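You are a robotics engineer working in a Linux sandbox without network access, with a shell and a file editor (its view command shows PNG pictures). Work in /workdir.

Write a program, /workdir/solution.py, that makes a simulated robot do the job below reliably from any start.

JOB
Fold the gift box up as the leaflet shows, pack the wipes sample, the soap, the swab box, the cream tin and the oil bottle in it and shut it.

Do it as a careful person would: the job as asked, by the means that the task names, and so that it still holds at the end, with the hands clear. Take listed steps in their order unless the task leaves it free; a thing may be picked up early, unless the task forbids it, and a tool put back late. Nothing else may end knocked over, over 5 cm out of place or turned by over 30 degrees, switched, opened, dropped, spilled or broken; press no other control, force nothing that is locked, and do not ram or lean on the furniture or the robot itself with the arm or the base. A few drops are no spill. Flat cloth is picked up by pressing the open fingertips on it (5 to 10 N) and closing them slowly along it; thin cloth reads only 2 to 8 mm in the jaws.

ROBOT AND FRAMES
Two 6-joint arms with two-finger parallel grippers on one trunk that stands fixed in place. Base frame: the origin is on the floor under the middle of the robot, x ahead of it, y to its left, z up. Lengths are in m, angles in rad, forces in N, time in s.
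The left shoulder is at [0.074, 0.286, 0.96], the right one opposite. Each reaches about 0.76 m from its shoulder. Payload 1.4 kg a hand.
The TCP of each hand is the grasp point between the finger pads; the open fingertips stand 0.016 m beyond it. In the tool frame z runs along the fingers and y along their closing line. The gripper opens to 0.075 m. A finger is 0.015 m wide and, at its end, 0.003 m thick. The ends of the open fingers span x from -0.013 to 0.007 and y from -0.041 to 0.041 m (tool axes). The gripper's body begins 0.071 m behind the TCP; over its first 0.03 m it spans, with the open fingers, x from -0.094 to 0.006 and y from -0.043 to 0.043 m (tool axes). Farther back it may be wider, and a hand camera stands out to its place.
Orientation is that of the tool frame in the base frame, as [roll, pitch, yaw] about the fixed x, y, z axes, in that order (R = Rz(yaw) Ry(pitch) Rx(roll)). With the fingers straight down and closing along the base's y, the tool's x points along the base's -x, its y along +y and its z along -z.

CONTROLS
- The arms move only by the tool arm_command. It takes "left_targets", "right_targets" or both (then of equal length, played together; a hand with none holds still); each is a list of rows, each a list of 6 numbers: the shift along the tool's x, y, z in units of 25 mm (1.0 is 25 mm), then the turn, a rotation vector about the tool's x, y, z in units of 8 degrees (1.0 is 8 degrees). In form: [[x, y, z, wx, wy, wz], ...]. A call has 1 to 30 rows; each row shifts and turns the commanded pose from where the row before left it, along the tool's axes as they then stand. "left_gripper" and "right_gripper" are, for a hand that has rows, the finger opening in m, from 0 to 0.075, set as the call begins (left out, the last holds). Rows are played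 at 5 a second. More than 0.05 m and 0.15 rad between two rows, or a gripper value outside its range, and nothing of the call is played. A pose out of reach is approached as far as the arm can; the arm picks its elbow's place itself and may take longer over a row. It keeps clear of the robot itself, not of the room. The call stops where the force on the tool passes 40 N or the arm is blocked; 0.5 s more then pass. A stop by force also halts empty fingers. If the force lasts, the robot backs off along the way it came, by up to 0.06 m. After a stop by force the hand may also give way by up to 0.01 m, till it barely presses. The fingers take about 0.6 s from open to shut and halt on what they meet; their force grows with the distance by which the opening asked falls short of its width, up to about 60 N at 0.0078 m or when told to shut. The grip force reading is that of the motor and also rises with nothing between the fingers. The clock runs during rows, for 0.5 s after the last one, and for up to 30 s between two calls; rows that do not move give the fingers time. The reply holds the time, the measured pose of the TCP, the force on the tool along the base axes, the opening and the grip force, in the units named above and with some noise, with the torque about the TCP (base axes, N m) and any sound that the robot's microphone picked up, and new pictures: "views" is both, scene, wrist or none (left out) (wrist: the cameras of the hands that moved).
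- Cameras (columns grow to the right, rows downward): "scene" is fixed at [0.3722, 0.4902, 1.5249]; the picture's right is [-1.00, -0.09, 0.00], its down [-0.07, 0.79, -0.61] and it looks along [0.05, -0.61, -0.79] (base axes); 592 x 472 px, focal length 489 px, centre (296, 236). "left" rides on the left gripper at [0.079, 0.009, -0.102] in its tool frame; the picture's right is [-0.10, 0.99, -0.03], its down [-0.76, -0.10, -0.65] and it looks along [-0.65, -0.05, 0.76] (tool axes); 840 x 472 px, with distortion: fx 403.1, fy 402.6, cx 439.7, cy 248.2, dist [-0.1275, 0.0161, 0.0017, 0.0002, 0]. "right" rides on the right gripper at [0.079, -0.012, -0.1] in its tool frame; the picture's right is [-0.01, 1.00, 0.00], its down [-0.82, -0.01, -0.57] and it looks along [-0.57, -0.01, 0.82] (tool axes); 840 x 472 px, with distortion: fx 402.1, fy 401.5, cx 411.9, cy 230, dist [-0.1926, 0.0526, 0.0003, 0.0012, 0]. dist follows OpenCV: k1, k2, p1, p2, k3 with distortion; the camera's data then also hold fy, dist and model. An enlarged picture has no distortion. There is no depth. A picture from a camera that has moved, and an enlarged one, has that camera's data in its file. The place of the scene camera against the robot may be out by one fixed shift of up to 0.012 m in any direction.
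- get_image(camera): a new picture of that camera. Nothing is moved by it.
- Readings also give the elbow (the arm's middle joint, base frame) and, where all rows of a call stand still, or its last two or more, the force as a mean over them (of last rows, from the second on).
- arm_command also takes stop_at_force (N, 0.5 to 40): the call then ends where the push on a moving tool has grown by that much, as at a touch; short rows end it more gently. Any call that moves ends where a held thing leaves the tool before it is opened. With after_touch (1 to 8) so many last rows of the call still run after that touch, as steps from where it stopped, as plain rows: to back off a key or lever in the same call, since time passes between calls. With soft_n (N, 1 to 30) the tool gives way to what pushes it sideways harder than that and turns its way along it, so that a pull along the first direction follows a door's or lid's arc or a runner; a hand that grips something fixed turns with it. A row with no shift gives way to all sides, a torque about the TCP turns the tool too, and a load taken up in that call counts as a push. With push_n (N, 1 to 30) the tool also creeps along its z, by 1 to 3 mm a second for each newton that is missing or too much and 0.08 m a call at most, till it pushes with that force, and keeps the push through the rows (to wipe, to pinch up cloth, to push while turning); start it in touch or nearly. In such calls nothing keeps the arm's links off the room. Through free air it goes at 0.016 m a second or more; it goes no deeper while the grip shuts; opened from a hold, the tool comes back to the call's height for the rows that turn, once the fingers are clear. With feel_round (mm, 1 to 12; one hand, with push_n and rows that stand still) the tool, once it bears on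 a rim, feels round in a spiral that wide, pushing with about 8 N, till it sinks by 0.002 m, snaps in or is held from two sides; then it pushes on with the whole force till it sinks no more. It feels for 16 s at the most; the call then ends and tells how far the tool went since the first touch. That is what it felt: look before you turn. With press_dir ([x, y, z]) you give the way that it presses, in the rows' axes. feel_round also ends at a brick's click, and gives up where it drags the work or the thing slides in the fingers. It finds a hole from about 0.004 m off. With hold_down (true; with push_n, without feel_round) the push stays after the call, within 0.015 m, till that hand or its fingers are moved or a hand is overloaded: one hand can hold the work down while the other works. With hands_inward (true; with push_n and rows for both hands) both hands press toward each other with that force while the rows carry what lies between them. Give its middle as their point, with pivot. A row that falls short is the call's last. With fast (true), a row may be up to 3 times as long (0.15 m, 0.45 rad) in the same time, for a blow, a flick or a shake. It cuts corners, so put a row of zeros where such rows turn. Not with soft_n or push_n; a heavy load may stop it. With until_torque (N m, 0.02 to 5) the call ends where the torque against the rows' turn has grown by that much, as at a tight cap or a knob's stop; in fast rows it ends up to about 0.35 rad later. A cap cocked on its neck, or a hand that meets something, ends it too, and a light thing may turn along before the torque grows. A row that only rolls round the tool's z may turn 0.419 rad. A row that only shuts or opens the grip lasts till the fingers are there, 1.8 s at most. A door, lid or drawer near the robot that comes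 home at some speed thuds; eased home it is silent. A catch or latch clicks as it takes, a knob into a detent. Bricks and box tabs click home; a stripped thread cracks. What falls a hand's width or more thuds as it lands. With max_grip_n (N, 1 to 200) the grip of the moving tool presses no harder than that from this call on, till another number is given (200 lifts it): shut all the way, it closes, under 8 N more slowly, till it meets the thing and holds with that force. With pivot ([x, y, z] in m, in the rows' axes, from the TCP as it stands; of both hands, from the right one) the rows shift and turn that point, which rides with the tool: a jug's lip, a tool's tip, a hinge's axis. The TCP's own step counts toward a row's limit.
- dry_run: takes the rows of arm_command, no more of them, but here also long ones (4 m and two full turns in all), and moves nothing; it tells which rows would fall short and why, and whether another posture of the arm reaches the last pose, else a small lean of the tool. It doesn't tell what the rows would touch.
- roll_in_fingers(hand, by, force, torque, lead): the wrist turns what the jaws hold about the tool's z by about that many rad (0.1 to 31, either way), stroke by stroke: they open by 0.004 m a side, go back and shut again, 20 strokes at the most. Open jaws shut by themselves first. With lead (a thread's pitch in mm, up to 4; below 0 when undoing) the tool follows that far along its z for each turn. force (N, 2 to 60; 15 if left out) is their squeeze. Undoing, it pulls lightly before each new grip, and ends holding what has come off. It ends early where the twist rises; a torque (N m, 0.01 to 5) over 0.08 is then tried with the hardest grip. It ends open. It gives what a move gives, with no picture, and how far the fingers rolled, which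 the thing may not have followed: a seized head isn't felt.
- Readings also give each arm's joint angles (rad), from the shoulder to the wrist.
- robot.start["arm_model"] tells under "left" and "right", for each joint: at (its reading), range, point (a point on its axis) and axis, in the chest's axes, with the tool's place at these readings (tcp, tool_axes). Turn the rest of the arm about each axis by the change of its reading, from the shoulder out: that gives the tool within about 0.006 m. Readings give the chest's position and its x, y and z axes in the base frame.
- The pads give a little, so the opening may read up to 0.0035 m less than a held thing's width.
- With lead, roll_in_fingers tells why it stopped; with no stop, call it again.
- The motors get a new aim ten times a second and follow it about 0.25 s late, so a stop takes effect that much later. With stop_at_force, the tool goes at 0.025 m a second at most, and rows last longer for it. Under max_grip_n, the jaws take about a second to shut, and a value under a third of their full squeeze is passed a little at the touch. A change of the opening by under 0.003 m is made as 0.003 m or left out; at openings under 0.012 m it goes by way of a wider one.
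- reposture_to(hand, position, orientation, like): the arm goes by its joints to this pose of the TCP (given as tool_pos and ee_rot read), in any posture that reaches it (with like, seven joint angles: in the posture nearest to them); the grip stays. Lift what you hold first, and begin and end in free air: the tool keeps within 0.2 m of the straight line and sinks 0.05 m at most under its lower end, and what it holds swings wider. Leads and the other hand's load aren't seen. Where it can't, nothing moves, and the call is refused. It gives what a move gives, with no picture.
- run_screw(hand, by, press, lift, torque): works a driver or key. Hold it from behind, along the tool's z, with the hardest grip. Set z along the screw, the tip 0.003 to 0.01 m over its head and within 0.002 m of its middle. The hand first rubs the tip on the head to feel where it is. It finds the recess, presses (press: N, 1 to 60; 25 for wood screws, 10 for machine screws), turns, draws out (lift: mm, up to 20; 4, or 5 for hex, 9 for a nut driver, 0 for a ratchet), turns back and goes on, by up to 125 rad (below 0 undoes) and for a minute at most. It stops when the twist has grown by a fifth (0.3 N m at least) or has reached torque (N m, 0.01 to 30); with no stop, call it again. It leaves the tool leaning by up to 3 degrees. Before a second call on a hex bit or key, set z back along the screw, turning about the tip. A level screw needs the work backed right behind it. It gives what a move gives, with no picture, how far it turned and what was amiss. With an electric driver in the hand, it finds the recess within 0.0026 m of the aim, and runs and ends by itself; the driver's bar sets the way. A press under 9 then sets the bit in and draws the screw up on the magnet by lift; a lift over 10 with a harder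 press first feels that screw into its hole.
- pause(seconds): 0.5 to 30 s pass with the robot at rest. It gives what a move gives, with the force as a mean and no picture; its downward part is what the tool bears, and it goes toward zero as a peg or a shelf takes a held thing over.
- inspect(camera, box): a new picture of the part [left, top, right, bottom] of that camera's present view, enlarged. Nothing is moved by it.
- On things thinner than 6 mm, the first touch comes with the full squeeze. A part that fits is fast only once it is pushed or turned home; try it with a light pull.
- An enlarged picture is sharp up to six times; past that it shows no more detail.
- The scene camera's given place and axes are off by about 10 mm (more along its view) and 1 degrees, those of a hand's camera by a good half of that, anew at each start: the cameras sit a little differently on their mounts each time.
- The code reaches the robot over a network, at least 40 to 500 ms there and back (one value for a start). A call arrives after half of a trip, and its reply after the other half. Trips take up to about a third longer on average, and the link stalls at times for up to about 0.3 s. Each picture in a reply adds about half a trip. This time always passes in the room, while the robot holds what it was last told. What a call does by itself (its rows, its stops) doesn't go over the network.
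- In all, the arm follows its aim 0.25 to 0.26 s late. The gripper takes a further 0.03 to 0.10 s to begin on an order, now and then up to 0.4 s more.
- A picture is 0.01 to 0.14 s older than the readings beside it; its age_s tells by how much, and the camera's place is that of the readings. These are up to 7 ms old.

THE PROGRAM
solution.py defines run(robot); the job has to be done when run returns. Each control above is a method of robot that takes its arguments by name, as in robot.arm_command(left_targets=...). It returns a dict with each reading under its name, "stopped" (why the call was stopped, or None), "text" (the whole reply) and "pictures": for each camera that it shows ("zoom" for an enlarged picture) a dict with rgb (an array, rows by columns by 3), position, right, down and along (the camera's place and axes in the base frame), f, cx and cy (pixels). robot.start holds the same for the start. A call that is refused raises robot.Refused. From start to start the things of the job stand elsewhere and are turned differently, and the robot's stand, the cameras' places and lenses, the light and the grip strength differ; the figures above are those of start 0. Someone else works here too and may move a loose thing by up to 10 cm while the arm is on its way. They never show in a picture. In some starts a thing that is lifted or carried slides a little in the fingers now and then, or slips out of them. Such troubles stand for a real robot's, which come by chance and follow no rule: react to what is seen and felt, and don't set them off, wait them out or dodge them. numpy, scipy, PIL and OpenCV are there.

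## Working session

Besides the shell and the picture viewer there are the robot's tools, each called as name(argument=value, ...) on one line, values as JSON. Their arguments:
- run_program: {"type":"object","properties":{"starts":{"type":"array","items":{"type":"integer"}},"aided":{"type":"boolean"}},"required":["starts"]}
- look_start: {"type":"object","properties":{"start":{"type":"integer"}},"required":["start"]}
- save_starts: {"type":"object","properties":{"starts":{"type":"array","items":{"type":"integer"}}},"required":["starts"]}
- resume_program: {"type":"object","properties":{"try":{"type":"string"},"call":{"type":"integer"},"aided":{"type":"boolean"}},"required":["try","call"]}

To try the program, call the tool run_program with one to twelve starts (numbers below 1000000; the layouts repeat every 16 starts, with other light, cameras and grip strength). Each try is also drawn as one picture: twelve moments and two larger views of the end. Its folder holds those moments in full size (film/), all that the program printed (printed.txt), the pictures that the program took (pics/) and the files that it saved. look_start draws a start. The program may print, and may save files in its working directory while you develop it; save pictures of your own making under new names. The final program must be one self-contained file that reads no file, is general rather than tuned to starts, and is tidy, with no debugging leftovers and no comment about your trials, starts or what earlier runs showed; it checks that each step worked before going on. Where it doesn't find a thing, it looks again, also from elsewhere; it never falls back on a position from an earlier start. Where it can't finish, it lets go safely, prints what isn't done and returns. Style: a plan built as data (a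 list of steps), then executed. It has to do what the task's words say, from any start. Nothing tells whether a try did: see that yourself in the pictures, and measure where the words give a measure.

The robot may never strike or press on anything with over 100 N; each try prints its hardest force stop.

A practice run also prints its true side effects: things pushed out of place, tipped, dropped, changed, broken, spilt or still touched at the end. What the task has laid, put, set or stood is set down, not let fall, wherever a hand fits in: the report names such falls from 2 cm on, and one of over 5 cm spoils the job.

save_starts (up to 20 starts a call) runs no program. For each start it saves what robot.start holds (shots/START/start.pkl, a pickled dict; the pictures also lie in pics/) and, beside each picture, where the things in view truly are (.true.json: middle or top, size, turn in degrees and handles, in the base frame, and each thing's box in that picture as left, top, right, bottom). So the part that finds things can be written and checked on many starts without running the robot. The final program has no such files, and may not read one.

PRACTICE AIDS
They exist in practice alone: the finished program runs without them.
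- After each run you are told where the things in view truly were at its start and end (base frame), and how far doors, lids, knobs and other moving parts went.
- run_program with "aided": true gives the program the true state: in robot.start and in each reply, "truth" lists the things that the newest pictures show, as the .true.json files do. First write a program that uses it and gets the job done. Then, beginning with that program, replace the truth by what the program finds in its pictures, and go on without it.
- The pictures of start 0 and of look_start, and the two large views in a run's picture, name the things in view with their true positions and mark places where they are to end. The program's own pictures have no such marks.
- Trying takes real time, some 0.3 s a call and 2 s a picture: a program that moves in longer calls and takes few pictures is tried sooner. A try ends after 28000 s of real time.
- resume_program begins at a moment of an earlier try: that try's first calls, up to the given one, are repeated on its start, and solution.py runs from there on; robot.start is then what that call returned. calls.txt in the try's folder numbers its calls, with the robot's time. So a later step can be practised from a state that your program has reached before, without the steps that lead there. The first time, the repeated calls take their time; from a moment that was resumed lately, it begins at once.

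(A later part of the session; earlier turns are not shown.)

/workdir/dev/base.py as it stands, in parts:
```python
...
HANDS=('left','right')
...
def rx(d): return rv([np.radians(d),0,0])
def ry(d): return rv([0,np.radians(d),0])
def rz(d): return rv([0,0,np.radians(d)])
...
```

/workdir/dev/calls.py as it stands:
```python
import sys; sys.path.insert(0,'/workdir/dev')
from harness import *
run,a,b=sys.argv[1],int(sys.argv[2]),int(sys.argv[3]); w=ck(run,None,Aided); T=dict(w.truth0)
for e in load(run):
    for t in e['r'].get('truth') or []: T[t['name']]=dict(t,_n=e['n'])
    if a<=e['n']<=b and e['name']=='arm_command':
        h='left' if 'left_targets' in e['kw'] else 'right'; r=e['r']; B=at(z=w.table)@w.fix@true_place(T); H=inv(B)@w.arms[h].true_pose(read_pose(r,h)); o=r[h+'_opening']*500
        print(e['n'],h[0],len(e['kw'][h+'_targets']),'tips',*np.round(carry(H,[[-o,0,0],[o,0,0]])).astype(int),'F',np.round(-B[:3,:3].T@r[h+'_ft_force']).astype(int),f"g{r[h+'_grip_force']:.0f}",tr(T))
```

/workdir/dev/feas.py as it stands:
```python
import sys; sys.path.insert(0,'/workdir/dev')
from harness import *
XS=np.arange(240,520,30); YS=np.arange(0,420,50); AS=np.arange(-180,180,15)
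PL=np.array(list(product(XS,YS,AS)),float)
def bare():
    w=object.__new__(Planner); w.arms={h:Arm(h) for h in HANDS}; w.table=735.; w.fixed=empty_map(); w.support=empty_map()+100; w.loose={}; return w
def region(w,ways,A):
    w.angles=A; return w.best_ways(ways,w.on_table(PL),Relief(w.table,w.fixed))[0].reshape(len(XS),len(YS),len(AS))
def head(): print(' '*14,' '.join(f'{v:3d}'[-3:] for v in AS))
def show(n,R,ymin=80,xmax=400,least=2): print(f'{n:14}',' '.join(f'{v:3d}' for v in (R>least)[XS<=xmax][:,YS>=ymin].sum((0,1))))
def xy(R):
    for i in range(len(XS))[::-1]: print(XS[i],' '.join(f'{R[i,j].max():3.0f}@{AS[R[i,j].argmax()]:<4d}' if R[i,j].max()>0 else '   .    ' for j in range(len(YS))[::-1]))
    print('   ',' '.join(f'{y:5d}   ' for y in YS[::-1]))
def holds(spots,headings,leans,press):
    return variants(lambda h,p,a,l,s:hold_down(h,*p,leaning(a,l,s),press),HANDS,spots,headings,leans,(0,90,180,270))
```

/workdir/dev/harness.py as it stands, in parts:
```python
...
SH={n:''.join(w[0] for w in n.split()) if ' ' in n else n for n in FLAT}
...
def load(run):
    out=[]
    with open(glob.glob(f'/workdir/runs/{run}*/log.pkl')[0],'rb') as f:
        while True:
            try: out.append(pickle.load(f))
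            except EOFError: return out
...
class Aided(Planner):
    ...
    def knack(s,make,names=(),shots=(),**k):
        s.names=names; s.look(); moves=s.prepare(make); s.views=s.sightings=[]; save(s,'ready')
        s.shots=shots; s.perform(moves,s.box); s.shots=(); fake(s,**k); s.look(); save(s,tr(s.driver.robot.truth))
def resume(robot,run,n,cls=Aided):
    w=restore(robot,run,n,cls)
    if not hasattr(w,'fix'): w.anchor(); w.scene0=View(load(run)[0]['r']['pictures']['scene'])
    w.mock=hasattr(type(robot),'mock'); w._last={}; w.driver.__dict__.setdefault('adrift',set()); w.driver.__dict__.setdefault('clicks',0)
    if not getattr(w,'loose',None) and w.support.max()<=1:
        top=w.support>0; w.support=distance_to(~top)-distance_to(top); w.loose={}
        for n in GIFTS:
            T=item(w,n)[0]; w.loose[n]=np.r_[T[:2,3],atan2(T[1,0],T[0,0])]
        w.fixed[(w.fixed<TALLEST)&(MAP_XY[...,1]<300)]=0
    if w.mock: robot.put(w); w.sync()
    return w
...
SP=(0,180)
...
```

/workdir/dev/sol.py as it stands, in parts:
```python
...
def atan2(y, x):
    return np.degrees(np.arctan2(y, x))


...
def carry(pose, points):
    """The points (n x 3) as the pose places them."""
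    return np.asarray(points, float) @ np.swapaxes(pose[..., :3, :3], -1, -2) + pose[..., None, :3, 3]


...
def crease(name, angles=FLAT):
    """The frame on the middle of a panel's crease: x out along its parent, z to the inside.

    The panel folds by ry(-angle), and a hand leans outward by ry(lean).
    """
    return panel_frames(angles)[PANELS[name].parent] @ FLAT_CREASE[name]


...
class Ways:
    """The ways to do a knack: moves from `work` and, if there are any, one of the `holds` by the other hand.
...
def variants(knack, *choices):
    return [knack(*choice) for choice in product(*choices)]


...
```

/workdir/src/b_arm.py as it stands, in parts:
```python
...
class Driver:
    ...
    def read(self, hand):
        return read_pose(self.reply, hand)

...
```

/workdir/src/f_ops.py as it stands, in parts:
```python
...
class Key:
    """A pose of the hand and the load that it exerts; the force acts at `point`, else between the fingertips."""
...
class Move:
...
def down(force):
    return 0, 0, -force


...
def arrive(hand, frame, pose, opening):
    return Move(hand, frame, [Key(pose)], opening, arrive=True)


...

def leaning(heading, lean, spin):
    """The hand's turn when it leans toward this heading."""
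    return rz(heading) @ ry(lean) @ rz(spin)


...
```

```bash
cd /workdir && ls runs/061*/pics | head -40; python dev/calls.py 061 326 337; python dev/calls.py 061 380 391
```

```text
374_zoom.json
374_zoom.png
375_zoom.json
375_zoom.png
376_zoom.json
376_zoom.png
377_zoom.json
377_zoom.png
383_zoom.json
383_zoom.png
384_zoom.json
384_zoom.png
385_zoom.json
385_zoom.png
392_zoom.json
392_zoom.png
397_zoom.json
397_zoom.png
400_zoom.json
400_zoom.png
401_zoom.json
401_zoom.png
402_zoom.json
402_zoom.png
403_zoom.json
403_zoom.png
404_zoom.json
404_zoom.png
405_zoom.json
405_zoom.png
413_zoom.json
413_zoom.png
414_zoom.json
414_zoom.png
415_zoom.json
415_zoom.png
420_zoom.json
420_zoom.png
426_zoom.json
426_zoom.png
326 r 26 tips [-195  166   68] [-195  166   68] F [ 0 -1 -1] g44 box [499 183 733] 46 fw=89 wt=89 iw=90 bw=18 flap=62 ls=90 lfe=90 lbe=93 rs=89 rfe=90 rbe=93
327 r 6 tips [-158  185    9] [-158  185    9] F [ 3  1 -1] g44 box [500 184 733] 44 fw=89 wt=89 iw=90 bw=18 flap=62 ls=90 lfe=90 lbe=93 rs=89 rfe=90 rbe=93
328 l 10 tips [ 15 174  72] [ 15 174  72] F [-1  1  0] g44 box [500 184 733] 44 fw=89 wt=89 iw=90 bw=18 flap=62 ls=90 lfe=90 lbe=93 rs=89 rfe=90 rbe=93
329 l 10 tips [ -5 151   2] [ -5 151   2] F [ -2   0 -18] g44 box [501 186 751] 44 tilt 16 fw=89 wt=89 iw=90 bw=16 flap=62 ls=90 lfe=90 lbe=93 rs=89 rfe=90 rbe=93
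331 r 9 tips [-116  188   47] [-116  188   47] F [2 0 0] g44 box [501 186 751] 44 tilt 16 fw=89 wt=89 iw=90 bw=16 flap=62 ls=90 lfe=90 lbe=93 rs=89 rfe=90 rbe=93
332 r 7 tips [-105  180   16] [-105  180   16] F [1 1 0] g44 box [501 186 751] 44 tilt 16 fw=89 wt=89 iw=90 bw=16 flap=62 ls=90 lfe=90 lbe=93 rs=89 rfe=90 rbe=93
333 r 4 tips [-109  179    8] [-109  179    8] F [ 0  0 -2] g44 box [501 186 751] 44 tilt 16 fw=89 wt=89 iw=90 bw=16 flap=62 ls=90 lfe=90 lbe=93 rs=89 rfe=90 rbe=93
336 r 10 tips [-188  186   63] [-188  186   63] F [-1  0  1] g43 box [501 186 751] 44 tilt 16 fw=89 wt=89 iw=90 bw=16 flap=62 ls=90 lfe=90 lbe=93 rs=89 rfe=90 rbe=93
337 l 9 tips [ 11 174  69] [ 11 174  69] F [0 0 0] g44 box [502 184 733] 44 fw=89 wt=89 iw=90 bw=16 flap=62 ls=90 lfe=90 lbe=93 rs=89 rfe=90 rbe=93
380 r 21 tips [-29 262  76] [-29 262  76] F [ 0 -2  0] g44 box [465 194 733] 123 fw=89 wt=88 iw=91 bw=14 flap=62 ls=90 lfe=90 lbe=93 rs=89 rfe=90 rbe=93
381 r 6 tips [-15 242  19] [-15 242  19] F [0 1 0] g44 box [489 208 733] 119 fw=89 wt=88 iw=91 bw=14 flap=62 ls=90 lfe=90 lbe=93 rs=89 rfe=90 rbe=93
382 l 9 tips [26 -8 65] [26 -8 65] F [1 2 1] g43 box [489 208 733] 119 fw=89 wt=88 iw=91 bw=15 flap=62 ls=90 lfe=90 lbe=93 rs=89 rfe=90 rbe=93
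383 l 10 tips [ 3 16  4] [ 3 16  4] F [  0   1 -19] g44 box [489 208 733] 119 fw=89 wt=88 iw=91 bw=15 flap=62 ls=90 lfe=90 lbe=93 rs=89 rfe=90 rbe=93
385 r 7 tips [-11 198  94] [-11 198  94] F [-1 -1  1] g44 box [489 208 733] 119 fw=89 wt=88 iw=91 bw=34 lid=5 flap=63 ls=90 lfe=90 lbe=93 rs=89 rfe=90 rbe=93
386 r 7 tips [ -8 138 138] [ -8 138 138] F [ 2 -3  0] g44 box [489 208 733] 119 fw=89 wt=88 iw=91 bw=57 lid=10 flap=63 ls=90 lfe=90 lbe=93 rs=89 rfe=90 rbe=93
387 r 4 tips [ -5  97 145] [ -5  97 145] F [ 0 -3  1] g43 box [489 208 733] 119 fw=89 wt=88 iw=91 bw=72 lid=10 flap=63 ls=90 lfe=90 lbe=93 rs=89 rfe=90 rbe=93
390 r 14 tips [-15 261 118] [-15 261 118] F [0 1 1] g44 box [489 208 733] 119 fw=89 wt=88 iw=91 bw=36 lid=10 flap=63 ls=90 lfe=90 lbe=93 rs=89 rfe=90 rbe=93
391 l 9 tips [26 -5 64] [26 -5 64] F [2 0 0] g44 box [489 208 733] 119 fw=89 wt=88 iw=91 bw=36 flap=63 ls=90 lfe=90 lbe=93 rs=89 rfe=90 rbe=93
```

```bash
cd /workdir && cat > dev/zooms.py <<'E'
import sys,glob,cv2,numpy as np
run=sys.argv[1]; fs=sorted(glob.glob(f'/workdir/runs/{run}*/pics/*.png'))
if len(sys.argv)>3: fs=[f for k in sys.argv[2:] for f in fs if f.split('/')[-1].startswith(k+'_')]; n=len(fs)
else: n=int(sys.argv[2]) if len(sys.argv)>2 else 4; fs=[f for f in fs if 'zoom' in f][-n:]
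ims=[cv2.imread(f) for f in fs]; W=520 if n>2 else 700
ims=[cv2.resize(i,(W,int(W*i.shape[0]/i.shape[1])),interpolation=cv2.INTER_AREA) for i in ims]; H=max(i.shape[0] for i in ims)
ims=[cv2.putText(np.pad(i,((0,H-i.shape[0]),(0,0),(0,0))),f.split('/')[-1],(5,15),0,.5,(0,255,255)) for i,f in zip(ims,fs)]
c=2 if n<=4 else 3
while len(ims)%c: ims.append(ims[0]*0)
cv2.imwrite('/tmp/z.png',np.vstack([np.hstack(ims[i:i+c]) for i in range(0,len(ims),c)]))
E
python dev/zooms.py 061 383 392 397 420
```

```text
(no output)
```

View /tmp/z.png

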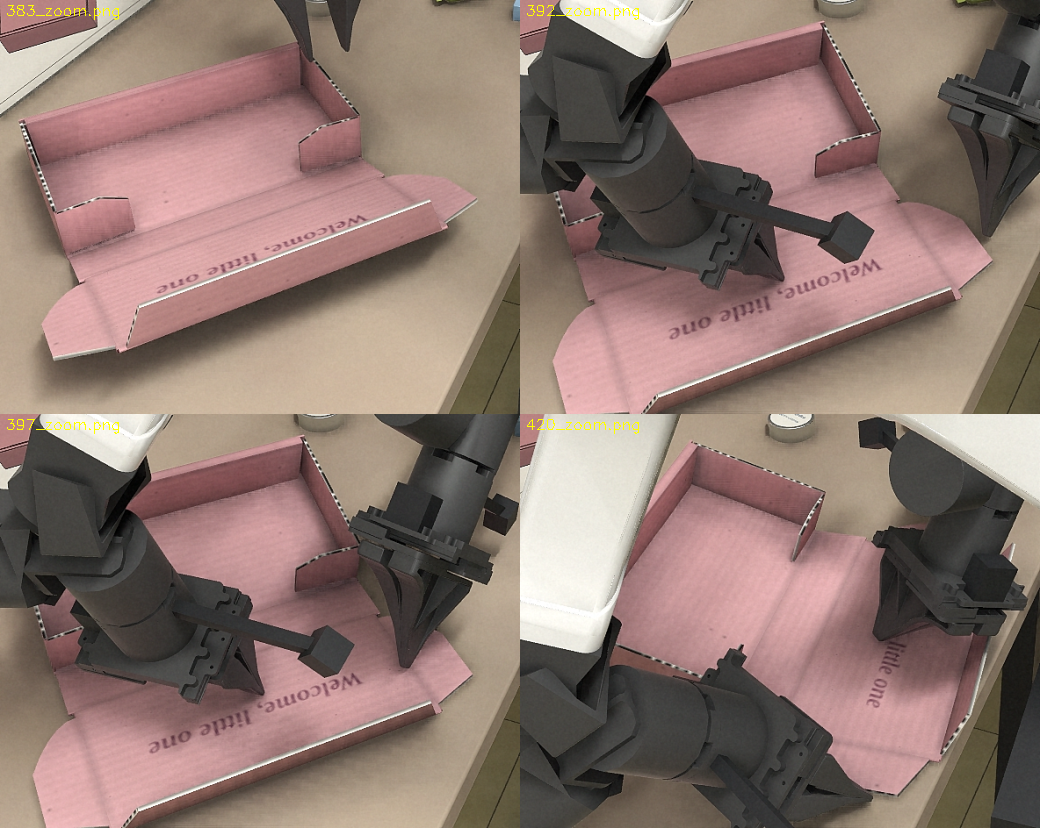

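```bash
cd /workdir
python - <<'P'
s=open('src/f_ops.py').read()
s=s.replace('''def leaning(''','''def sweep_over(angles, name, hand, spin, tilt, goal, wait):
    """Creases a half-raised panel of the lid: one fingertip stands on the lid, the other lays the panel over."""
    frame, stand = crease(name), np.array([-43, 0, HALF_BOARD])

    def step(angle, loads, wait=0):
        x, _, z = carry(ry(-angle), [[22 + max(70 - angle, 0) / 4, 0, -HALF_BOARD]])[0] - stand
        opening = np.hypot(x, z) - 1
        pose = at(*stand) @ ry(-atan2(z, x)) @ at(opening / 2 + 1, 0, abs(tilt) / 9) @ rz(spin) @ rx(-tilt)
        return Move(hand, frame, [Key(at(z=rise) @ pose, down(force)) for rise, force in loads], opening, stride=10, wait=wait)

    above = step(25, [(crease(name, angles)[2, 3] + 55, 0)])
    return [
        arrive(hand, at(), above.keys[0].pose, above.opening),
        step(25, [(7, 0), (2, 0), (0, 3), (0, 10)]),
        *(step(angle, [(0, 13)] * 2) for angle in (80, 120, 145)),
        step(goal, [(0, 16)] * 2, wait),
        step(125, [(0, 8)] * 2),
        step(80, [(0, 3), (0, 0), (above.keys[0].pose[2, 3], 0)])]


def leaning(''',1)
open('src/f_ops.py','w').write(s)
P
dev/build
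cat > solution.py <<'E'
import sys; sys.path.insert(0,'/workdir/dev')
from feas import *
def run(robot):
    w=resume(robot,'060_start11',313)
    B=('back wall','lid','flap','left wing','right wing')
    for n in ('left wing','right wing'):
        w.knack(lambda A:Ways(variants(partial(clamp_over,A,n,goal=108,moment=220,press=1,wait=3),HANDS,SP,[40],(-30,-15,0,15,30)),moved='back wall'),names=B,shots=(1,2),**{SH[n]:55})
        w.knack(lambda A:Ways(variants(partial(sweep_over,A,n,goal=165,wait=18),HANDS,SP,(-15,0,15)),moved='back wall',rests=('lid',)),names=B,shots=(1,5),**{SH[n]:95})
    w.knack(lambda A:Ways(variants(partial(sweep_over,A,'flap',goal=177,wait=25),HANDS,SP,(-15,0,15)),moved='back wall',rests=('lid',)),names=B,shots=(1,5),flap=104)
E
time python dev/mock.py 11
```

```text
ok 48 calls 191 s
slide left [382.5 189.8  -2.3] -> [422.5 189.8] -12 2s
ck 318 ready t 10.000000000000002
ck 325 box [378 189 733] -3 fw=89 wt=89 iw=90 bw=18 flap=63 ls=90 lfe=90 lbe=93 rs=89 rfe=90 rbe=93 t 28.800000000000004
ck 325 ready t 28.800000000000004
ck 334 box [378 189 733] -3 fw=89 wt=89 iw=90 bw=18 flap=63 ls=90 lfe=90 lbe=93 rs=89 rfe=90 rbe=93 t 62.800000000000004
slide left [422.5 189.8 -12.3] -> [342.5 109.8] -52 2s
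ck 339 ready t 75.2
ck 347 box [378 189 733] -3 fw=89 wt=89 iw=90 bw=18 flap=63 ls=90 lfe=90 lbe=93 rs=89 rfe=90 rbe=93 t 100.00000000000003
ck 347 ready t 100.00000000000003
ck 357 box [378 189 733] -3 fw=89 wt=89 iw=90 bw=18 flap=63 ls=90 lfe=90 lbe=93 rs=89 rfe=90 rbe=93 t 145.00000000000003
ck 357 ready t 145.00000000000003
ck 366 box [378 189 733] -3 fw=89 wt=89 iw=90 bw=18 flap=63 ls=90 lfe=90 lbe=93 rs=89 rfe=90 rbe=93 t 190.60000000000005
real	0m5.444s
user	0m4.599s
sys	0m0.612s
```

resume_program(try="060_start11", call=313, aided=true)

```text
start 11: the program ran to its end; ended at 986 s after 99 calls; force stops 0; side effects: none; picture: runs/062_start11/film.png
truly, at the start (base frame, m): gift box middle [0.465, 0.118, 0.733], turned 4.0 degrees; wipes sample middle [0.37, -0.156, 0.742], turned -147.0 degrees; gift box inside top [0.465, 0.12, 0.734], turned 4.0 degrees; soap middle [0.539, -0.197, 0.741], turned 61.0 degrees; swab box middle [0.269, -0.135, 0.74], turned -178.0 degrees; cream tin middle [0.5, -0.087, 0.74], turned 157.0 degrees; oil bottle middle [0.271, 0.061, 0.74], turned -46.0 degrees; gift box left side middle [0.322, 0.107, 0.733], turned to -0.0 degrees (shut 90.0, open 0.0); gift box left front ear middle [0.329, 0.018, 0.733], turned to -0.0 degrees (shut 90.0, open 0.0); gift box left back ear middle [0.315, 0.193, 0.733], turned to 0.0 degrees (shut 90.0, open 0.0); gift box front wall middle [0.472, 0.031, 0.733], turned to -0.1 degrees (shut 90.0, open 0.0); gift box back wall middle [0.459, 0.204, 0.733], turned to -0.0 degrees (shut 90.0, open 0.0); gift box wall top middle [0.474, 0.006, 0.733], turned to 0.0 degrees (shut 90.0, open 0.0); gift box left lid wing middle [0.319, 0.278, 0.733], turned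 to 0.0 degrees (shut 90.0, open 0.0); gift box inner wall middle [0.476, -0.02, 0.733], turned to 0.0 degrees (shut 90.0, open 0.0); gift box lid middle [0.452, 0.286, 0.733], turned to 0.1 degrees (shut 90.0, open 0.0)
truly, at the end (base frame, m): gift box middle [0.322, 0.075, 0.733], turned -52.0 degrees; wipes sample middle [0.37, -0.156, 0.742], turned -147.0 degrees; gift box inside top [0.323, 0.076, 0.734], turned -52.0 degrees; soap middle [0.539, -0.197, 0.741], turned 61.0 degrees; swab box middle [0.269, -0.135, 0.74], turned -178.0 degrees; cream tin middle [0.5, -0.087, 0.74], turned 157.0 degrees; oil bottle middle [0.444, -0.236, 0.74], turned 0.0 degrees; gift box lid flap middle [0.498, 0.213, 0.797], turned to 62.5 degrees (shut 90.0, open 0.0); gift box lid middle [0.451, 0.176, 0.762], turned to -0.1 degrees (shut 90.0, open 0.0); gift box left lid wing middle [0.373, 0.274, 0.776], turned to 58.0 degrees (shut 90.0, open 0.0); gift box right lid wing middle [0.527, 0.076, 0.776], turned to 58.3 degrees (shut 90.0, open 0.0); gift box back wall middle [0.389, 0.128, 0.739], turned to 16.4 degrees (shut 90.0, open 0.0); gift box left back ear middle [0.31, 0.188, 0.756], turned to 92.3 degrees (shut 90.0, open 0.0); gift box right back ear middle [0.428, 0.036, 0.756], turned to 92.2 degrees (shut 90.0, open 0.0); gift box left side middle [0.247, 0.171, 0.756], turned to 89.6 degrees (shut 90.0, open 0.0); gift box right side middle [0.397, -0.021, 0.756], turned to 89.1 degrees (shut 90.0, open 0.0)
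truly, parts that move: gift box left side turns from 90 (shut) to 0 (open) degrees: -0 at the start, -0 to 89.6 on the way, 89.6 at the end; gift box left front ear turns from 90 (shut) to 0 (open) degrees: -0 at the start, -0 to -0 on the way, -0 at the end; gift box left back ear turns from 90 (shut) to 0 (open) degrees: 0 at the start, 0 to 93.2 on the way, 92.3 at the end; gift box front wall turns from 90 (shut) to 0 (open) degrees: -0.1 at the start, -0.1 to 89.5 on the way, 89.3 at the end; gift box back wall turns from 90 (shut) to 0 (open) degrees: -0 at the start, -0 to 18.2 on the way, 16.4 at the end; gift box wall top turns from 90 (shut) to 0 (open) degrees: 0 at the start, 0 to 89.2 on the way, 87.2 at the end; gift box left lid wing turns from 90 (shut) to 0 (open) degrees: 0 at the start, 0 to 104 on the way, 58 at the end; gift box inner wall turns from 90 (shut) to 0 (open) degrees: 0 at the start, 0 to 92.4 on the way, 91.8 at the end
```

```bash
cd /workdir && dev/o 1 | sed -E 's/fw=[0-9]+ wt=[0-9]+ iw=[0-9]+ //; s/ (ls|rs|lfe|rfe)=(89|90)//g'
```

```text
== 062_start11
slide left [382.5 189.8 -2.3] -> [422.5 189.8] -12 2s
318 1 l d[1 0 3] 1deg F [0 0 -1] o29.9 g0 bw=18 flap=63 lbe=93 lw=1 rbe=93 (378, 189, 733, -3, 0)
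319 2 l d[1 0 1] 0deg F [0 0 0] o8.8 g38 iw=92
320 3 l d[-1 -1 2] 0deg F [2 0 0] o8.8 g37 (416, 186, 733, -12, 0)
321 4 l d[-1 -1 -3] 0deg F [-2 1 -1] o29.9 g0
ck 324 ready t 799.7
326 1 l d[-1 -2 1] 0deg F [0 -1 0] o36.9 g0
328 2 l d[-3 0 -3] 1deg F [0 0 0] o2.0 g57 lw=50 (402, 179, 742, -15, 6)
331 3 l d[-2 -1 0] 0deg F [0 0 0] o2.0 g57 lw=104 (423, 183, 746, -10, 7)
332 4 l d[1 0 -1] 0deg F [-1 -2 1] o2.0 g56 lw=76 (413, 179, 743, -13, 6)
333 5 l d[-2 -1 -2] 0deg F [0 -1 0] o25.0 g0 lw=58 (414, 178, 733, -14, 0)
ck 336 box [414 178 733] -14 bw=17 flap=62 lbe=93 lw=58 rbe=92 t 819.0
ck 339 ready t 819.0
341 1 l d[-1 -2 -1] 0deg F [2 0 -10] o73.4 g0 (415, 181, 752, -14, 17)
343 2 l d[-6 -2 0] 1deg F [3 -1 -14] o51.0 g0 lw=81
344 3 l d[-10 -2 1] 2deg F [2 -2 -13] o36.6 g0 bw=17 lw=92 (418, 177, 752, -16, 17)
345 4 l d[-13 -2 1] 3deg F [0 0 -12] o27.2 g0 lw=94 (419, 175, 751, -17, 17)
347 5 l d[-15 -2 0] 3deg F [1 -1 -17] o21.9 g0 lw=92
349 6 l d[-14 -2 1] 3deg F [2 -1 -6] o34.7 g0 lw=80
350 7 l d[-2 1 -3] 1deg F [0 0 0] o51.7 g0 lw=58 (419, 173, 733, -18, 0)
ck 353 box [419 173 733] -18 bw=17 flap=62 lbe=93 lw=58 rbe=92 t 853.4
slide left [423.6 174.2 -17.6] -> [363.6 94.2] -58 2s
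358 1 l d[0 1 4] 1deg F [1 -1 0] o29.6 g0
359 2 l d[1 0 2] 0deg F [0 0 0] o9.0 g30
360 3 l d[2 -2 1] 1deg F [-1 0 -2] o9.0 g29 (361, 93, 734, -58, 1)
361 4 l d[-1 1 -3] 0deg F [0 0 1] o29.9 g0 wt=87
ck 364 ready t 869.3
367 1 r d[0 0 4] 0deg F [-1 1 0] o37.1 g0
369 2 r d[4 0 -11] 1deg F [0 -2 0] o2.0 g57 rw=50 (356, 72, 744, -54, 10)
372 3 r d[1 -2 -2] 0deg F [0 0 0] o2.0 g57 rw=104 (355, 97, 749, -61, 11)
373 4 r d[-1 -1 -3] 1deg F [0 -1 0] o2.0 g57 rw=76 (352, 85, 748, -56, 10)
374 5 r d[-1 2 -3] 0deg F [0 -2 0] o25.0 g0 rw=58 (351, 85, 733, -56, 0)
ck 377 box [351 85 733] -56 bw=18 flap=62 lbe=93 lw=58 rbe=92 rw=58 t 894.4
ck 380 ready t 894.4
383 1 l d[-2 -2 -1] 0deg F [-1 0 -12] o74.8 g0 (354, 87, 752, -56, 18)
385 2 l d[1 -2 -2] 0deg F [-1 1 -16] o50.3 g0 rw=78 (351, 88, 752, -55, 17)
386 3 l d[4 -3 -2] 1deg F [1 1 -17] o36.9 g0 rw=87 (347, 88, 752, -53, 17)
387 4 l d[6 -3 -2] 2deg F [-2 0 -12] o27.5 g0 rw=95 (345, 88, 752, -53, 17)
389 5 l d[7 -4 -2] 3deg F [-1 0 -17] o21.3 g0
391 6 l d[9 -2 0] 2deg F [-2 0 -9] o35.0 g0 rw=82
392 7 l d[-1 -4 -5] 0deg F [0 0 1] o51.0 g0 rw=58 (340, 89, 733, -52, 0)
ck 395 box [340 89 733] -52 bw=17 flap=62 lbe=93 lw=58 rbe=92 rw=58 t 939.6
ck 398 ready t 939.6
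400 1 l d[-1 -6 -2] 1deg F [1 0 -11] o73.8 g0 (343, 91, 752, -52, 17)
402 2 l d[-1 -1 -2] 1deg F [1 0 -16] o50.5 g0 flap=87 (340, 89, 752, -52, 17)
403 3 l d[-2 2 -2] 1deg F [1 -1 -14] o37.1 g0 flap=99 (335, 84, 751, -52, 16)
404 4 l d[-3 3 -1] 2deg F [0 -2 -11] o27.9 g0 flap=102 (330, 81, 751, -52, 16)
406 5 l d[-3 6 -2] 2deg F [0 -1 -16] o19.9 g0 flap=88 (327, 79, 751, -52, 16)
408 6 l d[-1 6 0] 1deg F [1 -3 -7] o34.7 g0 flap=84
409 7 l d[-2 -2 -4] 1deg F [0 -1 0] o51.7 g0 flap=62 (322, 75, 733, -52, 0)
ck 412 box [322 75 733] -52 bw=16 flap=62 lbe=92 lw=58 rbe=92 rw=58 t 985.3
```

```bash
cd /workdir && python dev/calls.py 062 340 350 | cut -c1-100; python dev/calls.py 062 399 409 | cut -c1-100; cat > dev/zooms.py <<'E'
"""zooms.py RUN N (last N zooms)  or  zooms.py RUN call call ..."""
import sys; sys.path.insert(0,'/workdir/dev')
from harness import *
L=[(e['n'],p['rgb']) for e in load(sys.argv[1])[1:] for p in (e['r'].get('pictures') or {}).values()]
L=[x for k in sys.argv[2:] for x in L if x[0]==int(k)] if len(sys.argv)>3 or int(sys.argv[2])>12 else L[-int(sys.argv[2]):]
n=len(L); W=520 if n>2 else 700
ims=[cv2.resize(np.uint8(i)[...,::-1],(W,int(W*i.shape[0]/i.shape[1])),interpolation=cv2.INTER_AREA) for _,i in L]; H=max(i.shape[0] for i in ims)
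ims=[cv2.putText(np.pad(i,((0,H-i.shape[0]),(0,0),(0,0))),str(k),(5,15),0,.5,(0,255,255)) for i,(k,_) in zip(ims,L)]
c=min(n,2) if n<=4 else 3
while len(ims)%c: ims.append(ims[0]*0)
cv2.imwrite('/tmp/z.png',np.vstack([np.hstack(ims[i:i+c]) for i in range(0,len(ims),c)]))
E
python dev/zooms.py 062 342 348 384 407
```

```text
340 l 4 tips [-75 180  96] [-148  180  107] F [1 0 0] g0 box [414 178 733] -14 fw=89 wt=88 iw=91 bw=
341 l 13 tips [-75 176   4] [-148  176   15] F [  2   0 -10] g0 box [415 181 752] -14 tilt 17 fw=89 
343 l 4 tips [-84 176   5] [-131  175   24] F [  3  -1 -14] g0 box [416 180 752] -15 tilt 17 fw=89 w
344 l 3 tips [-94 176   5] [-126  175   24] F [  2  -1 -13] g0 box [418 177 752] -16 tilt 17 fw=89 w
345 l 2 tips [-103  175    5] [-127  174   18] F [  0   0 -12] g0 box [419 175 751] -17 tilt 17 fw=8
346 l 3 tips [-105  176    4] [-126  175   11] F [  1  -1 -18] g0 box [419 175 751] -17 tilt 17 fw=8
349 l 4 tips [-104  175    6] [-134  174   24] F [ 2  0 -6] g0 box [419 175 751] -17 tilt 17 fw=89 w
350 l 15 tips [-94 180 103] [-142  177  123] F [0 0 0] g0 box [419 173 733] -18 fw=89 wt=88 iw=91 bw
399 l 14 tips [  2 182 112] [  1 255 123] F [-1  0  0] g0 box [340  89 733] -52 fw=89 wt=87 iw=92 bw
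400 l 17 tips [ -1 175   4] [ -1 248  13] F [  1   0 -11] g0 box [343  91 752] -52 tilt 17 fw=89 wt=
402 l 5 tips [ -1 184   3] [ -1 230  22] F [  1   0 -16] g0 box [340  89 752] -52 tilt 17 fw=89 wt=8
403 l 3 tips [ -3 193   3] [ -3 226  21] F [  1  -1 -14] g0 box [335  84 751] -52 tilt 16 fw=89 wt=8
404 l 2 tips [ -3 201   3] [ -3 226  16] F [  0  -2 -11] g0 box [330  81 751] -52 tilt 16 fw=89 wt=8
405 l 5 tips [ -2 207   3] [ -3 227   4] F [  0  -2 -15] g0 box [327  79 751] -52 tilt 16 fw=89 wt=8
408 l 6 tips [ -1 207   5] [ -1 237  22] F [ 1 -3 -7] g0 box [327  79 751] -52 tilt 16 fw=89 wt=87 i
409 l 18 tips [ -2 205 115] [ -2 253 135] F [ 0 -1  0] g0 box [322  75 733] -52 fw=89 wt=87 iw=92 bw
```

View /tmp/z.png

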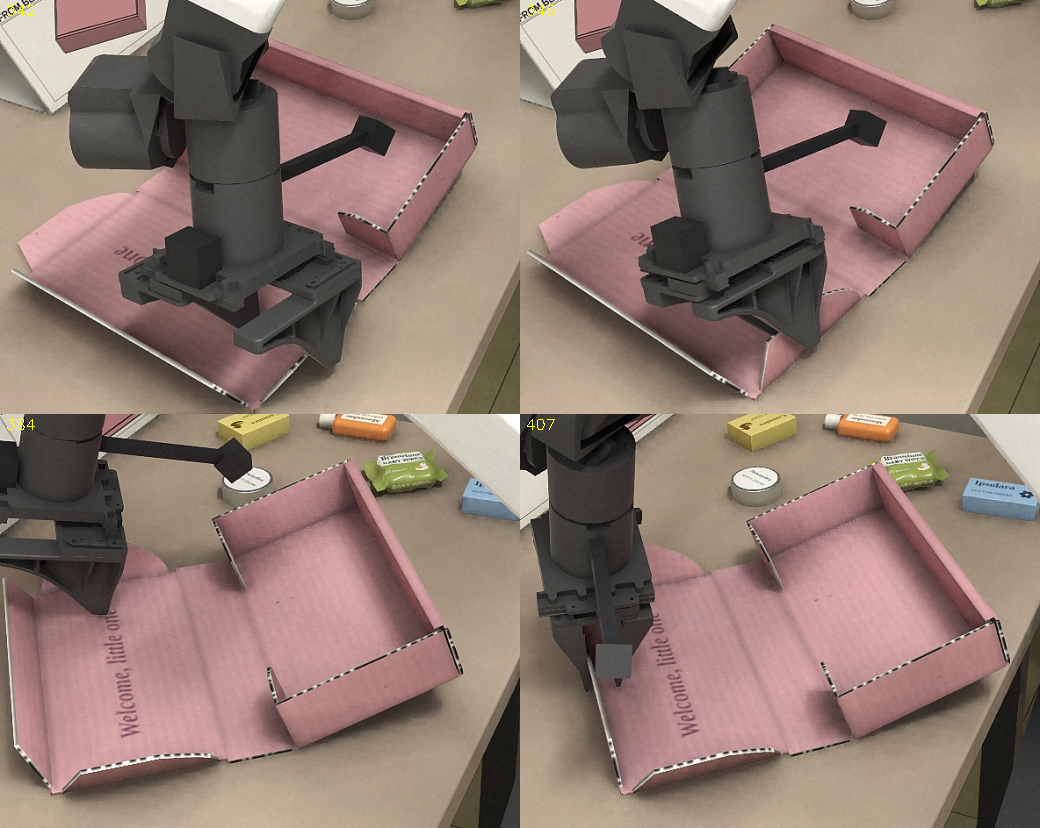

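```bash
cd /workdir && python - <<'P'
s=open('src/f_ops.py').read()
a=s.index('def sweep_over'); b=s.index('def leaning(')
s=s[:a]+'''def sweep_over(angles, name, hand, spin, tilt, goal, wait):
    """Creases a half-raised panel of the lid: one fingertip stands on the lid, the other lays the panel over."""
    frame, stand = crease(name), np.array([-50, 0, HALF_BOARD])

    def step(angle, loads, wait=0, lead=0):
        x, _, z = carry(ry(-angle), [[27, 0, -HALF_BOARD]])[0] - stand
        opening = np.hypot(x, z) - 1
        pose = at(*stand) @ ry(-atan2(z, x)) @ at(opening / 2 + 1, 0, abs(tilt) / 9) @ rz(spin) @ rx(-tilt)
        return Move(hand, frame, [Key(at(z=rise) @ pose, (-lead, 0, -force)) for rise, force in loads], opening, stride=10, wait=wait)

    above = step(30, [(crease(name, angles)[2, 3] + 55, 0)])
    return [
        arrive(hand, at(), above.keys[0].pose, above.opening),
        step(30, [(7, 0), (2, 0), (0, 3), (0, 22)]),
        *(step(angle, [(0, 22)], lead=5) for angle in (55, 70, 84, 97, 110, 123, 138)),
        step(goal, [(0, 22)] * 2, wait, 3),
        step(125, [(0, 8)] * 2),
        step(80, [(0, 3), (0, 0), (above.keys[0].pose[2, 3], 0)])]


'''+s[b:]
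open('src/f_ops.py','w').write(s)
P
dev/build
cat > dev/o <<'E'
#!/bin/bash
cd /workdir/runs; for d in $(ls -d * | tail -${1:-1}); do echo "== $d"; sed -E 's/ +/ /g; s/\[ /[/g; s/ \]/]/g; s/ (fw|wt|iw|ls|rs|lfe|rfe|lbe|rbe)=(8[7-9]|9[0-3])//g' $d/out.txt | grep -E "${2:-.}"; done
E
cat > solution.py <<'E'
import sys; sys.path.insert(0,'/workdir/dev')
from feas import *
def run(robot):
    w=resume(robot,'062_start11',412)
    B=('back wall','lid','flap','left wing','right wing')
    for n in ('left wing','right wing'):
        w.knack(lambda A:Ways(variants(partial(sweep_over,A,n,goal=165,wait=18),HANDS,SP,(-15,0,15)),moved='back wall',rests=('lid',)),names=B,shots=(9,),**{SH[n]:95})
    w.knack(lambda A:Ways(variants(partial(sweep_over,A,'flap',goal=177,wait=25),HANDS,SP,(-15,0,15)),moved='back wall',rests=('lid',)),names=B,shots=(9,),flap=104)
E

```

```text
(no output)
```

resume_program(try="062_start11", call=412, aided=true)

```text
start 11: the program ran to its end; ended at 1148 s after 70 calls; force stops 0; side effects: none; picture: runs/063_start11/film.png
truly, at the start (base frame, m): gift box middle [0.465, 0.118, 0.733], turned 4.0 degrees; wipes sample middle [0.37, -0.156, 0.742], turned -147.0 degrees; gift box inside top [0.465, 0.12, 0.734], turned 4.0 degrees; soap middle [0.539, -0.197, 0.741], turned 61.0 degrees; swab box middle [0.269, -0.135, 0.74], turned -178.0 degrees; cream tin middle [0.5, -0.087, 0.74], turned 157.0 degrees; oil bottle middle [0.271, 0.061, 0.74], turned -46.0 degrees; gift box left side middle [0.322, 0.107, 0.733], turned to -0.0 degrees (shut 90.0, open 0.0); gift box left front ear middle [0.329, 0.018, 0.733], turned to -0.0 degrees (shut 90.0, open 0.0); gift box left back ear middle [0.315, 0.193,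 0.733], turned to 0.0 degrees (shut 90.0, open 0.0); gift box front wall middle [0.472, 0.031, 0.733], turned to -0.1 degrees (shut 90.0, open 0.0); gift box back wall middle [0.459, 0.204, 0.733], turned to -0.0 degrees (shut 90.0, open 0.0); gift box wall top middle [0.474, 0.006, 0.733], turned to 0.0 degrees (shut 90.0, open 0.0); gift box left lid wing middle [0.319, 0.278, 0.733], turned to 0.0 degrees (shut 90.0, open 0.0); gift box inner wall middle [0.476, -0.02, 0.733], turned to 0.0 degrees (shut 90.0, open 0.0); gift box lid middle [0.452, 0.286, 0.733], turned to 0.1 degrees (shut 90.0, open 0.0)
truly, at the end (base frame, m): gift box middle [0.359, 0.092, 0.733], turned -52.0 degrees; wipes sample middle [0.37, -0.156, 0.742], turned -147.0 degrees; gift box inside top [0.36, 0.093, 0.734], turned -52.0 degrees; soap middle [0.539, -0.197, 0.741], turned 61.0 degrees; swab box middle [0.269, -0.135, 0.74], turned -178.0 degrees; cream tin middle [0.5, -0.087, 0.74], turned 157.0 degrees; oil bottle middle [0.444, -0.236, 0.74], turned 0.0 degrees; gift box lid flap middle [0.526, 0.223, 0.798], turned to 97.0 degrees (shut 90.0, open 0.0); gift box lid middle [0.488, 0.193, 0.764], turned to -0.2 degrees (shut 90.0, open 0.0); gift box left lid wing middle [0.416, 0.282, 0.78], turned to 98.6 degrees (shut 90.0, open 0.0); gift box right lid wing middle [0.557, 0.101, 0.78], turned to 98.1 degrees (shut 90.0, open 0.0); gift box back wall middle [0.427, 0.145, 0.74], turned to 17.4 degrees (shut 90.0, open 0.0); gift box left back ear middle [0.347, 0.205, 0.756], turned to 92.3 degrees (shut 90.0, open 0.0); gift box right back ear middle [0.465, 0.053, 0.756], turned to 92.2 degrees (shut 90.0, open 0.0); gift box left side middle [0.284, 0.188, 0.756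], turned to 89.5 degrees (shut 90.0, open 0.0); gift box right side middle [0.434, -0.004, 0.756], turned to 89.1 degrees (shut 90.0, open 0.0)
truly, parts that move: gift box left side turns from 90 (shut) to 0 (open) degrees: -0 at the start, -0 to 89.6 on the way, 89.5 at the end; gift box left front ear turns from 90 (shut) to 0 (open) degrees: -0 at the start, -0 to -0 on the way, -0 at the end; gift box left back ear turns from 90 (shut) to 0 (open) degrees: 0 at the start, 0 to 93.2 on the way, 92.3 at the end; gift box front wall turns from 90 (shut) to 0 (open) degrees: -0.1 at the start, -0.1 to 89.5 on the way, 89.4 at the end; gift box back wall turns from 90 (shut) to 0 (open) degrees: -0 at the start, -0 to 18.2 on the way, 17.4 at the end; gift box wall top turns from 90 (shut) to 0 (open) degrees: 0 at the start, 0 to 89.2 on the way, 86.6 at the end; gift box left lid wing turns from 90 (shut) to 0 (open) degrees: 0 at the start, 0 to 164.4 on the way, 98.6 at the end; gift box inner wall turns from 90 (shut) to 0 (open) degrees: 0 at the start, 0 to 93.3 on the way, 92.5 at the end
```

```bash
cd /workdir && dev/o 1
```

```text
== 063_start11
slide right [327.6 75.3 -51.5] -> [347.6 75.3] -52 2s
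418 1 r d[0 1 4] 0deg F [0 0 0] o29.8 g0 bw=16 flap=62 lw=58 rw=58 (322, 75, 733, -52, 0)
419 2 r d[0 1 2] 0deg F [0 0 0] o9.2 g24 (324, 77, 733, -52, 0)
420 3 r d[-1 -3 2] 0deg F [0 0 1] o9.2 g23 (339, 77, 733, -52, 0)
421 4 r d[0 -1 -3] 0deg F [0 0 0] o30.1 g0
ck 424 ready t 1004.3
427 1 l d[0 -5 -4] 2deg F [3 -1 -24] o74.1 g0 (341, 76, 751, -52, 16)
428 2 l d[3 -5 -4] 3deg F [8 -1 -23] o67.2 g0 lw=74
429 3 l d[3 -5 -3] 2deg F [8 0 -23] o63.1 g0 lw=84
430 4 l d[3 -5 -3] 2deg F [8 -1 -22] o58.1 g0 lw=94
431 5 l d[3 -5 -3] 2deg F [6 0 -23] o52.0 g0 lw=104
432 6 l d[2 -5 -3] 2deg F [6 -1 -22] o46.9 g0 lw=113
433 7 l d[2 -5 -3] 2deg F [5 0 -23] o41.1 g0 lw=122
434 8 l d[2 -5 -3] 1deg F [4 -1 -23] o34.3 g0 lw=136
436 9 l d[0 -5 -2] 0deg F [2 0 -24] o23.6 g0 lw=164
438 10 l d[-1 -3 0] 1deg F [1 0 -9] o40.5 g0 lw=122
439 11 l d[-2 0 -5] 1deg F [0 0 0] o60.4 g0 lw=99 (339, 74, 733, -52, 0)
ck 442 box [339 74 733] -52 bw=16 flap=62 lw=99 rw=58 t 1050.7
ck 445 ready t 1050.7
447 1 l d[-6 -4 -6] 1deg F [-1 1 -25] o72.9 g0 (341, 76, 751, -52, 16)
448 2 l d[-11 -4 -11] 3deg F [-7 0 -27] o68.0 g0 rw=71
449 3 l d[-11 -5 -12] 3deg F [-4 1 -26] o63.1 g0 rw=83
450 4 l d[-11 -5 -13] 2deg F [-3 1 -28] o58.0 g0 rw=93
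451 5 l d[-11 -5 -13] 2deg F [-3 1 -29] o52.9 g0 rw=102
452 6 l d[-11 -6 -12] 2deg F [-3 0 -28] o46.9 g0 rw=112
453 7 l d[-11 -6 -12] 2deg F [-2 2 -27] o41.0 g0 rw=121
454 8 l d[-10 -6 -12] 1deg F [-2 2 -26] o34.2 g0 rw=135
456 9 l d[-8 -6 -10] 2deg F [-1 0 -25] o23.5 g0 rw=163
458 10 l d[0 -3 -1] 0deg F [4 0 -12] o40.1 g0 rw=122
459 11 l d[-1 -3 -6] 0deg F [0 1 0] o60.2 g0 rw=98 (339, 74, 733, -52, 0)
ck 462 box [339 74 733] -52 bw=16 flap=62 lw=99 rw=98 t 1095.8
ck 465 ready t 1095.8
467 1 l d[-4 -9 -6] 2deg F [0 -2 -27] o73.8 g0 (340, 76, 751, -52, 16)
468 2 l d[-5 -12 -7] 4deg F [0 -7 -26] o67.8 g0 flap=78
469 3 l d[-6 -13 -11] 4deg F [1 -5 -28] o63.1 g0 flap=89
470 4 l d[-6 -12 -11] 3deg F [2 -5 -27] o58.0 g0 flap=99
471 5 l d[-6 -12 -11] 3deg F [1 -5 -28] o53.0 g0 flap=108
472 6 l d[-6 -12 -10] 2deg F [1 -3 -27] o47.3 g0 flap=117
473 7 l d[-6 -11 -11] 2deg F [3 -2 -26] o40.5 g0 flap=128
474 8 l d[-7 -11 -10] 2deg F [1 -2 -25] o33.7 g0 flap=141
476 9 l d[-6 -8 -4] 2deg F [1 0 -26] o21.9 g2 flap=172
478 10 l d[-1 -19 -2] 3deg F [3 7 -16] o40.8 g0 flap=104
479 11 l d[-1 -3 -6] 0deg F [0 0 1] o60.9 g0 flap=97 (359, 92, 733, -52, 0)
ck 482 box [359 92 733] -52 bw=17 flap=97 lw=99 rw=98 t 1147.2
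```

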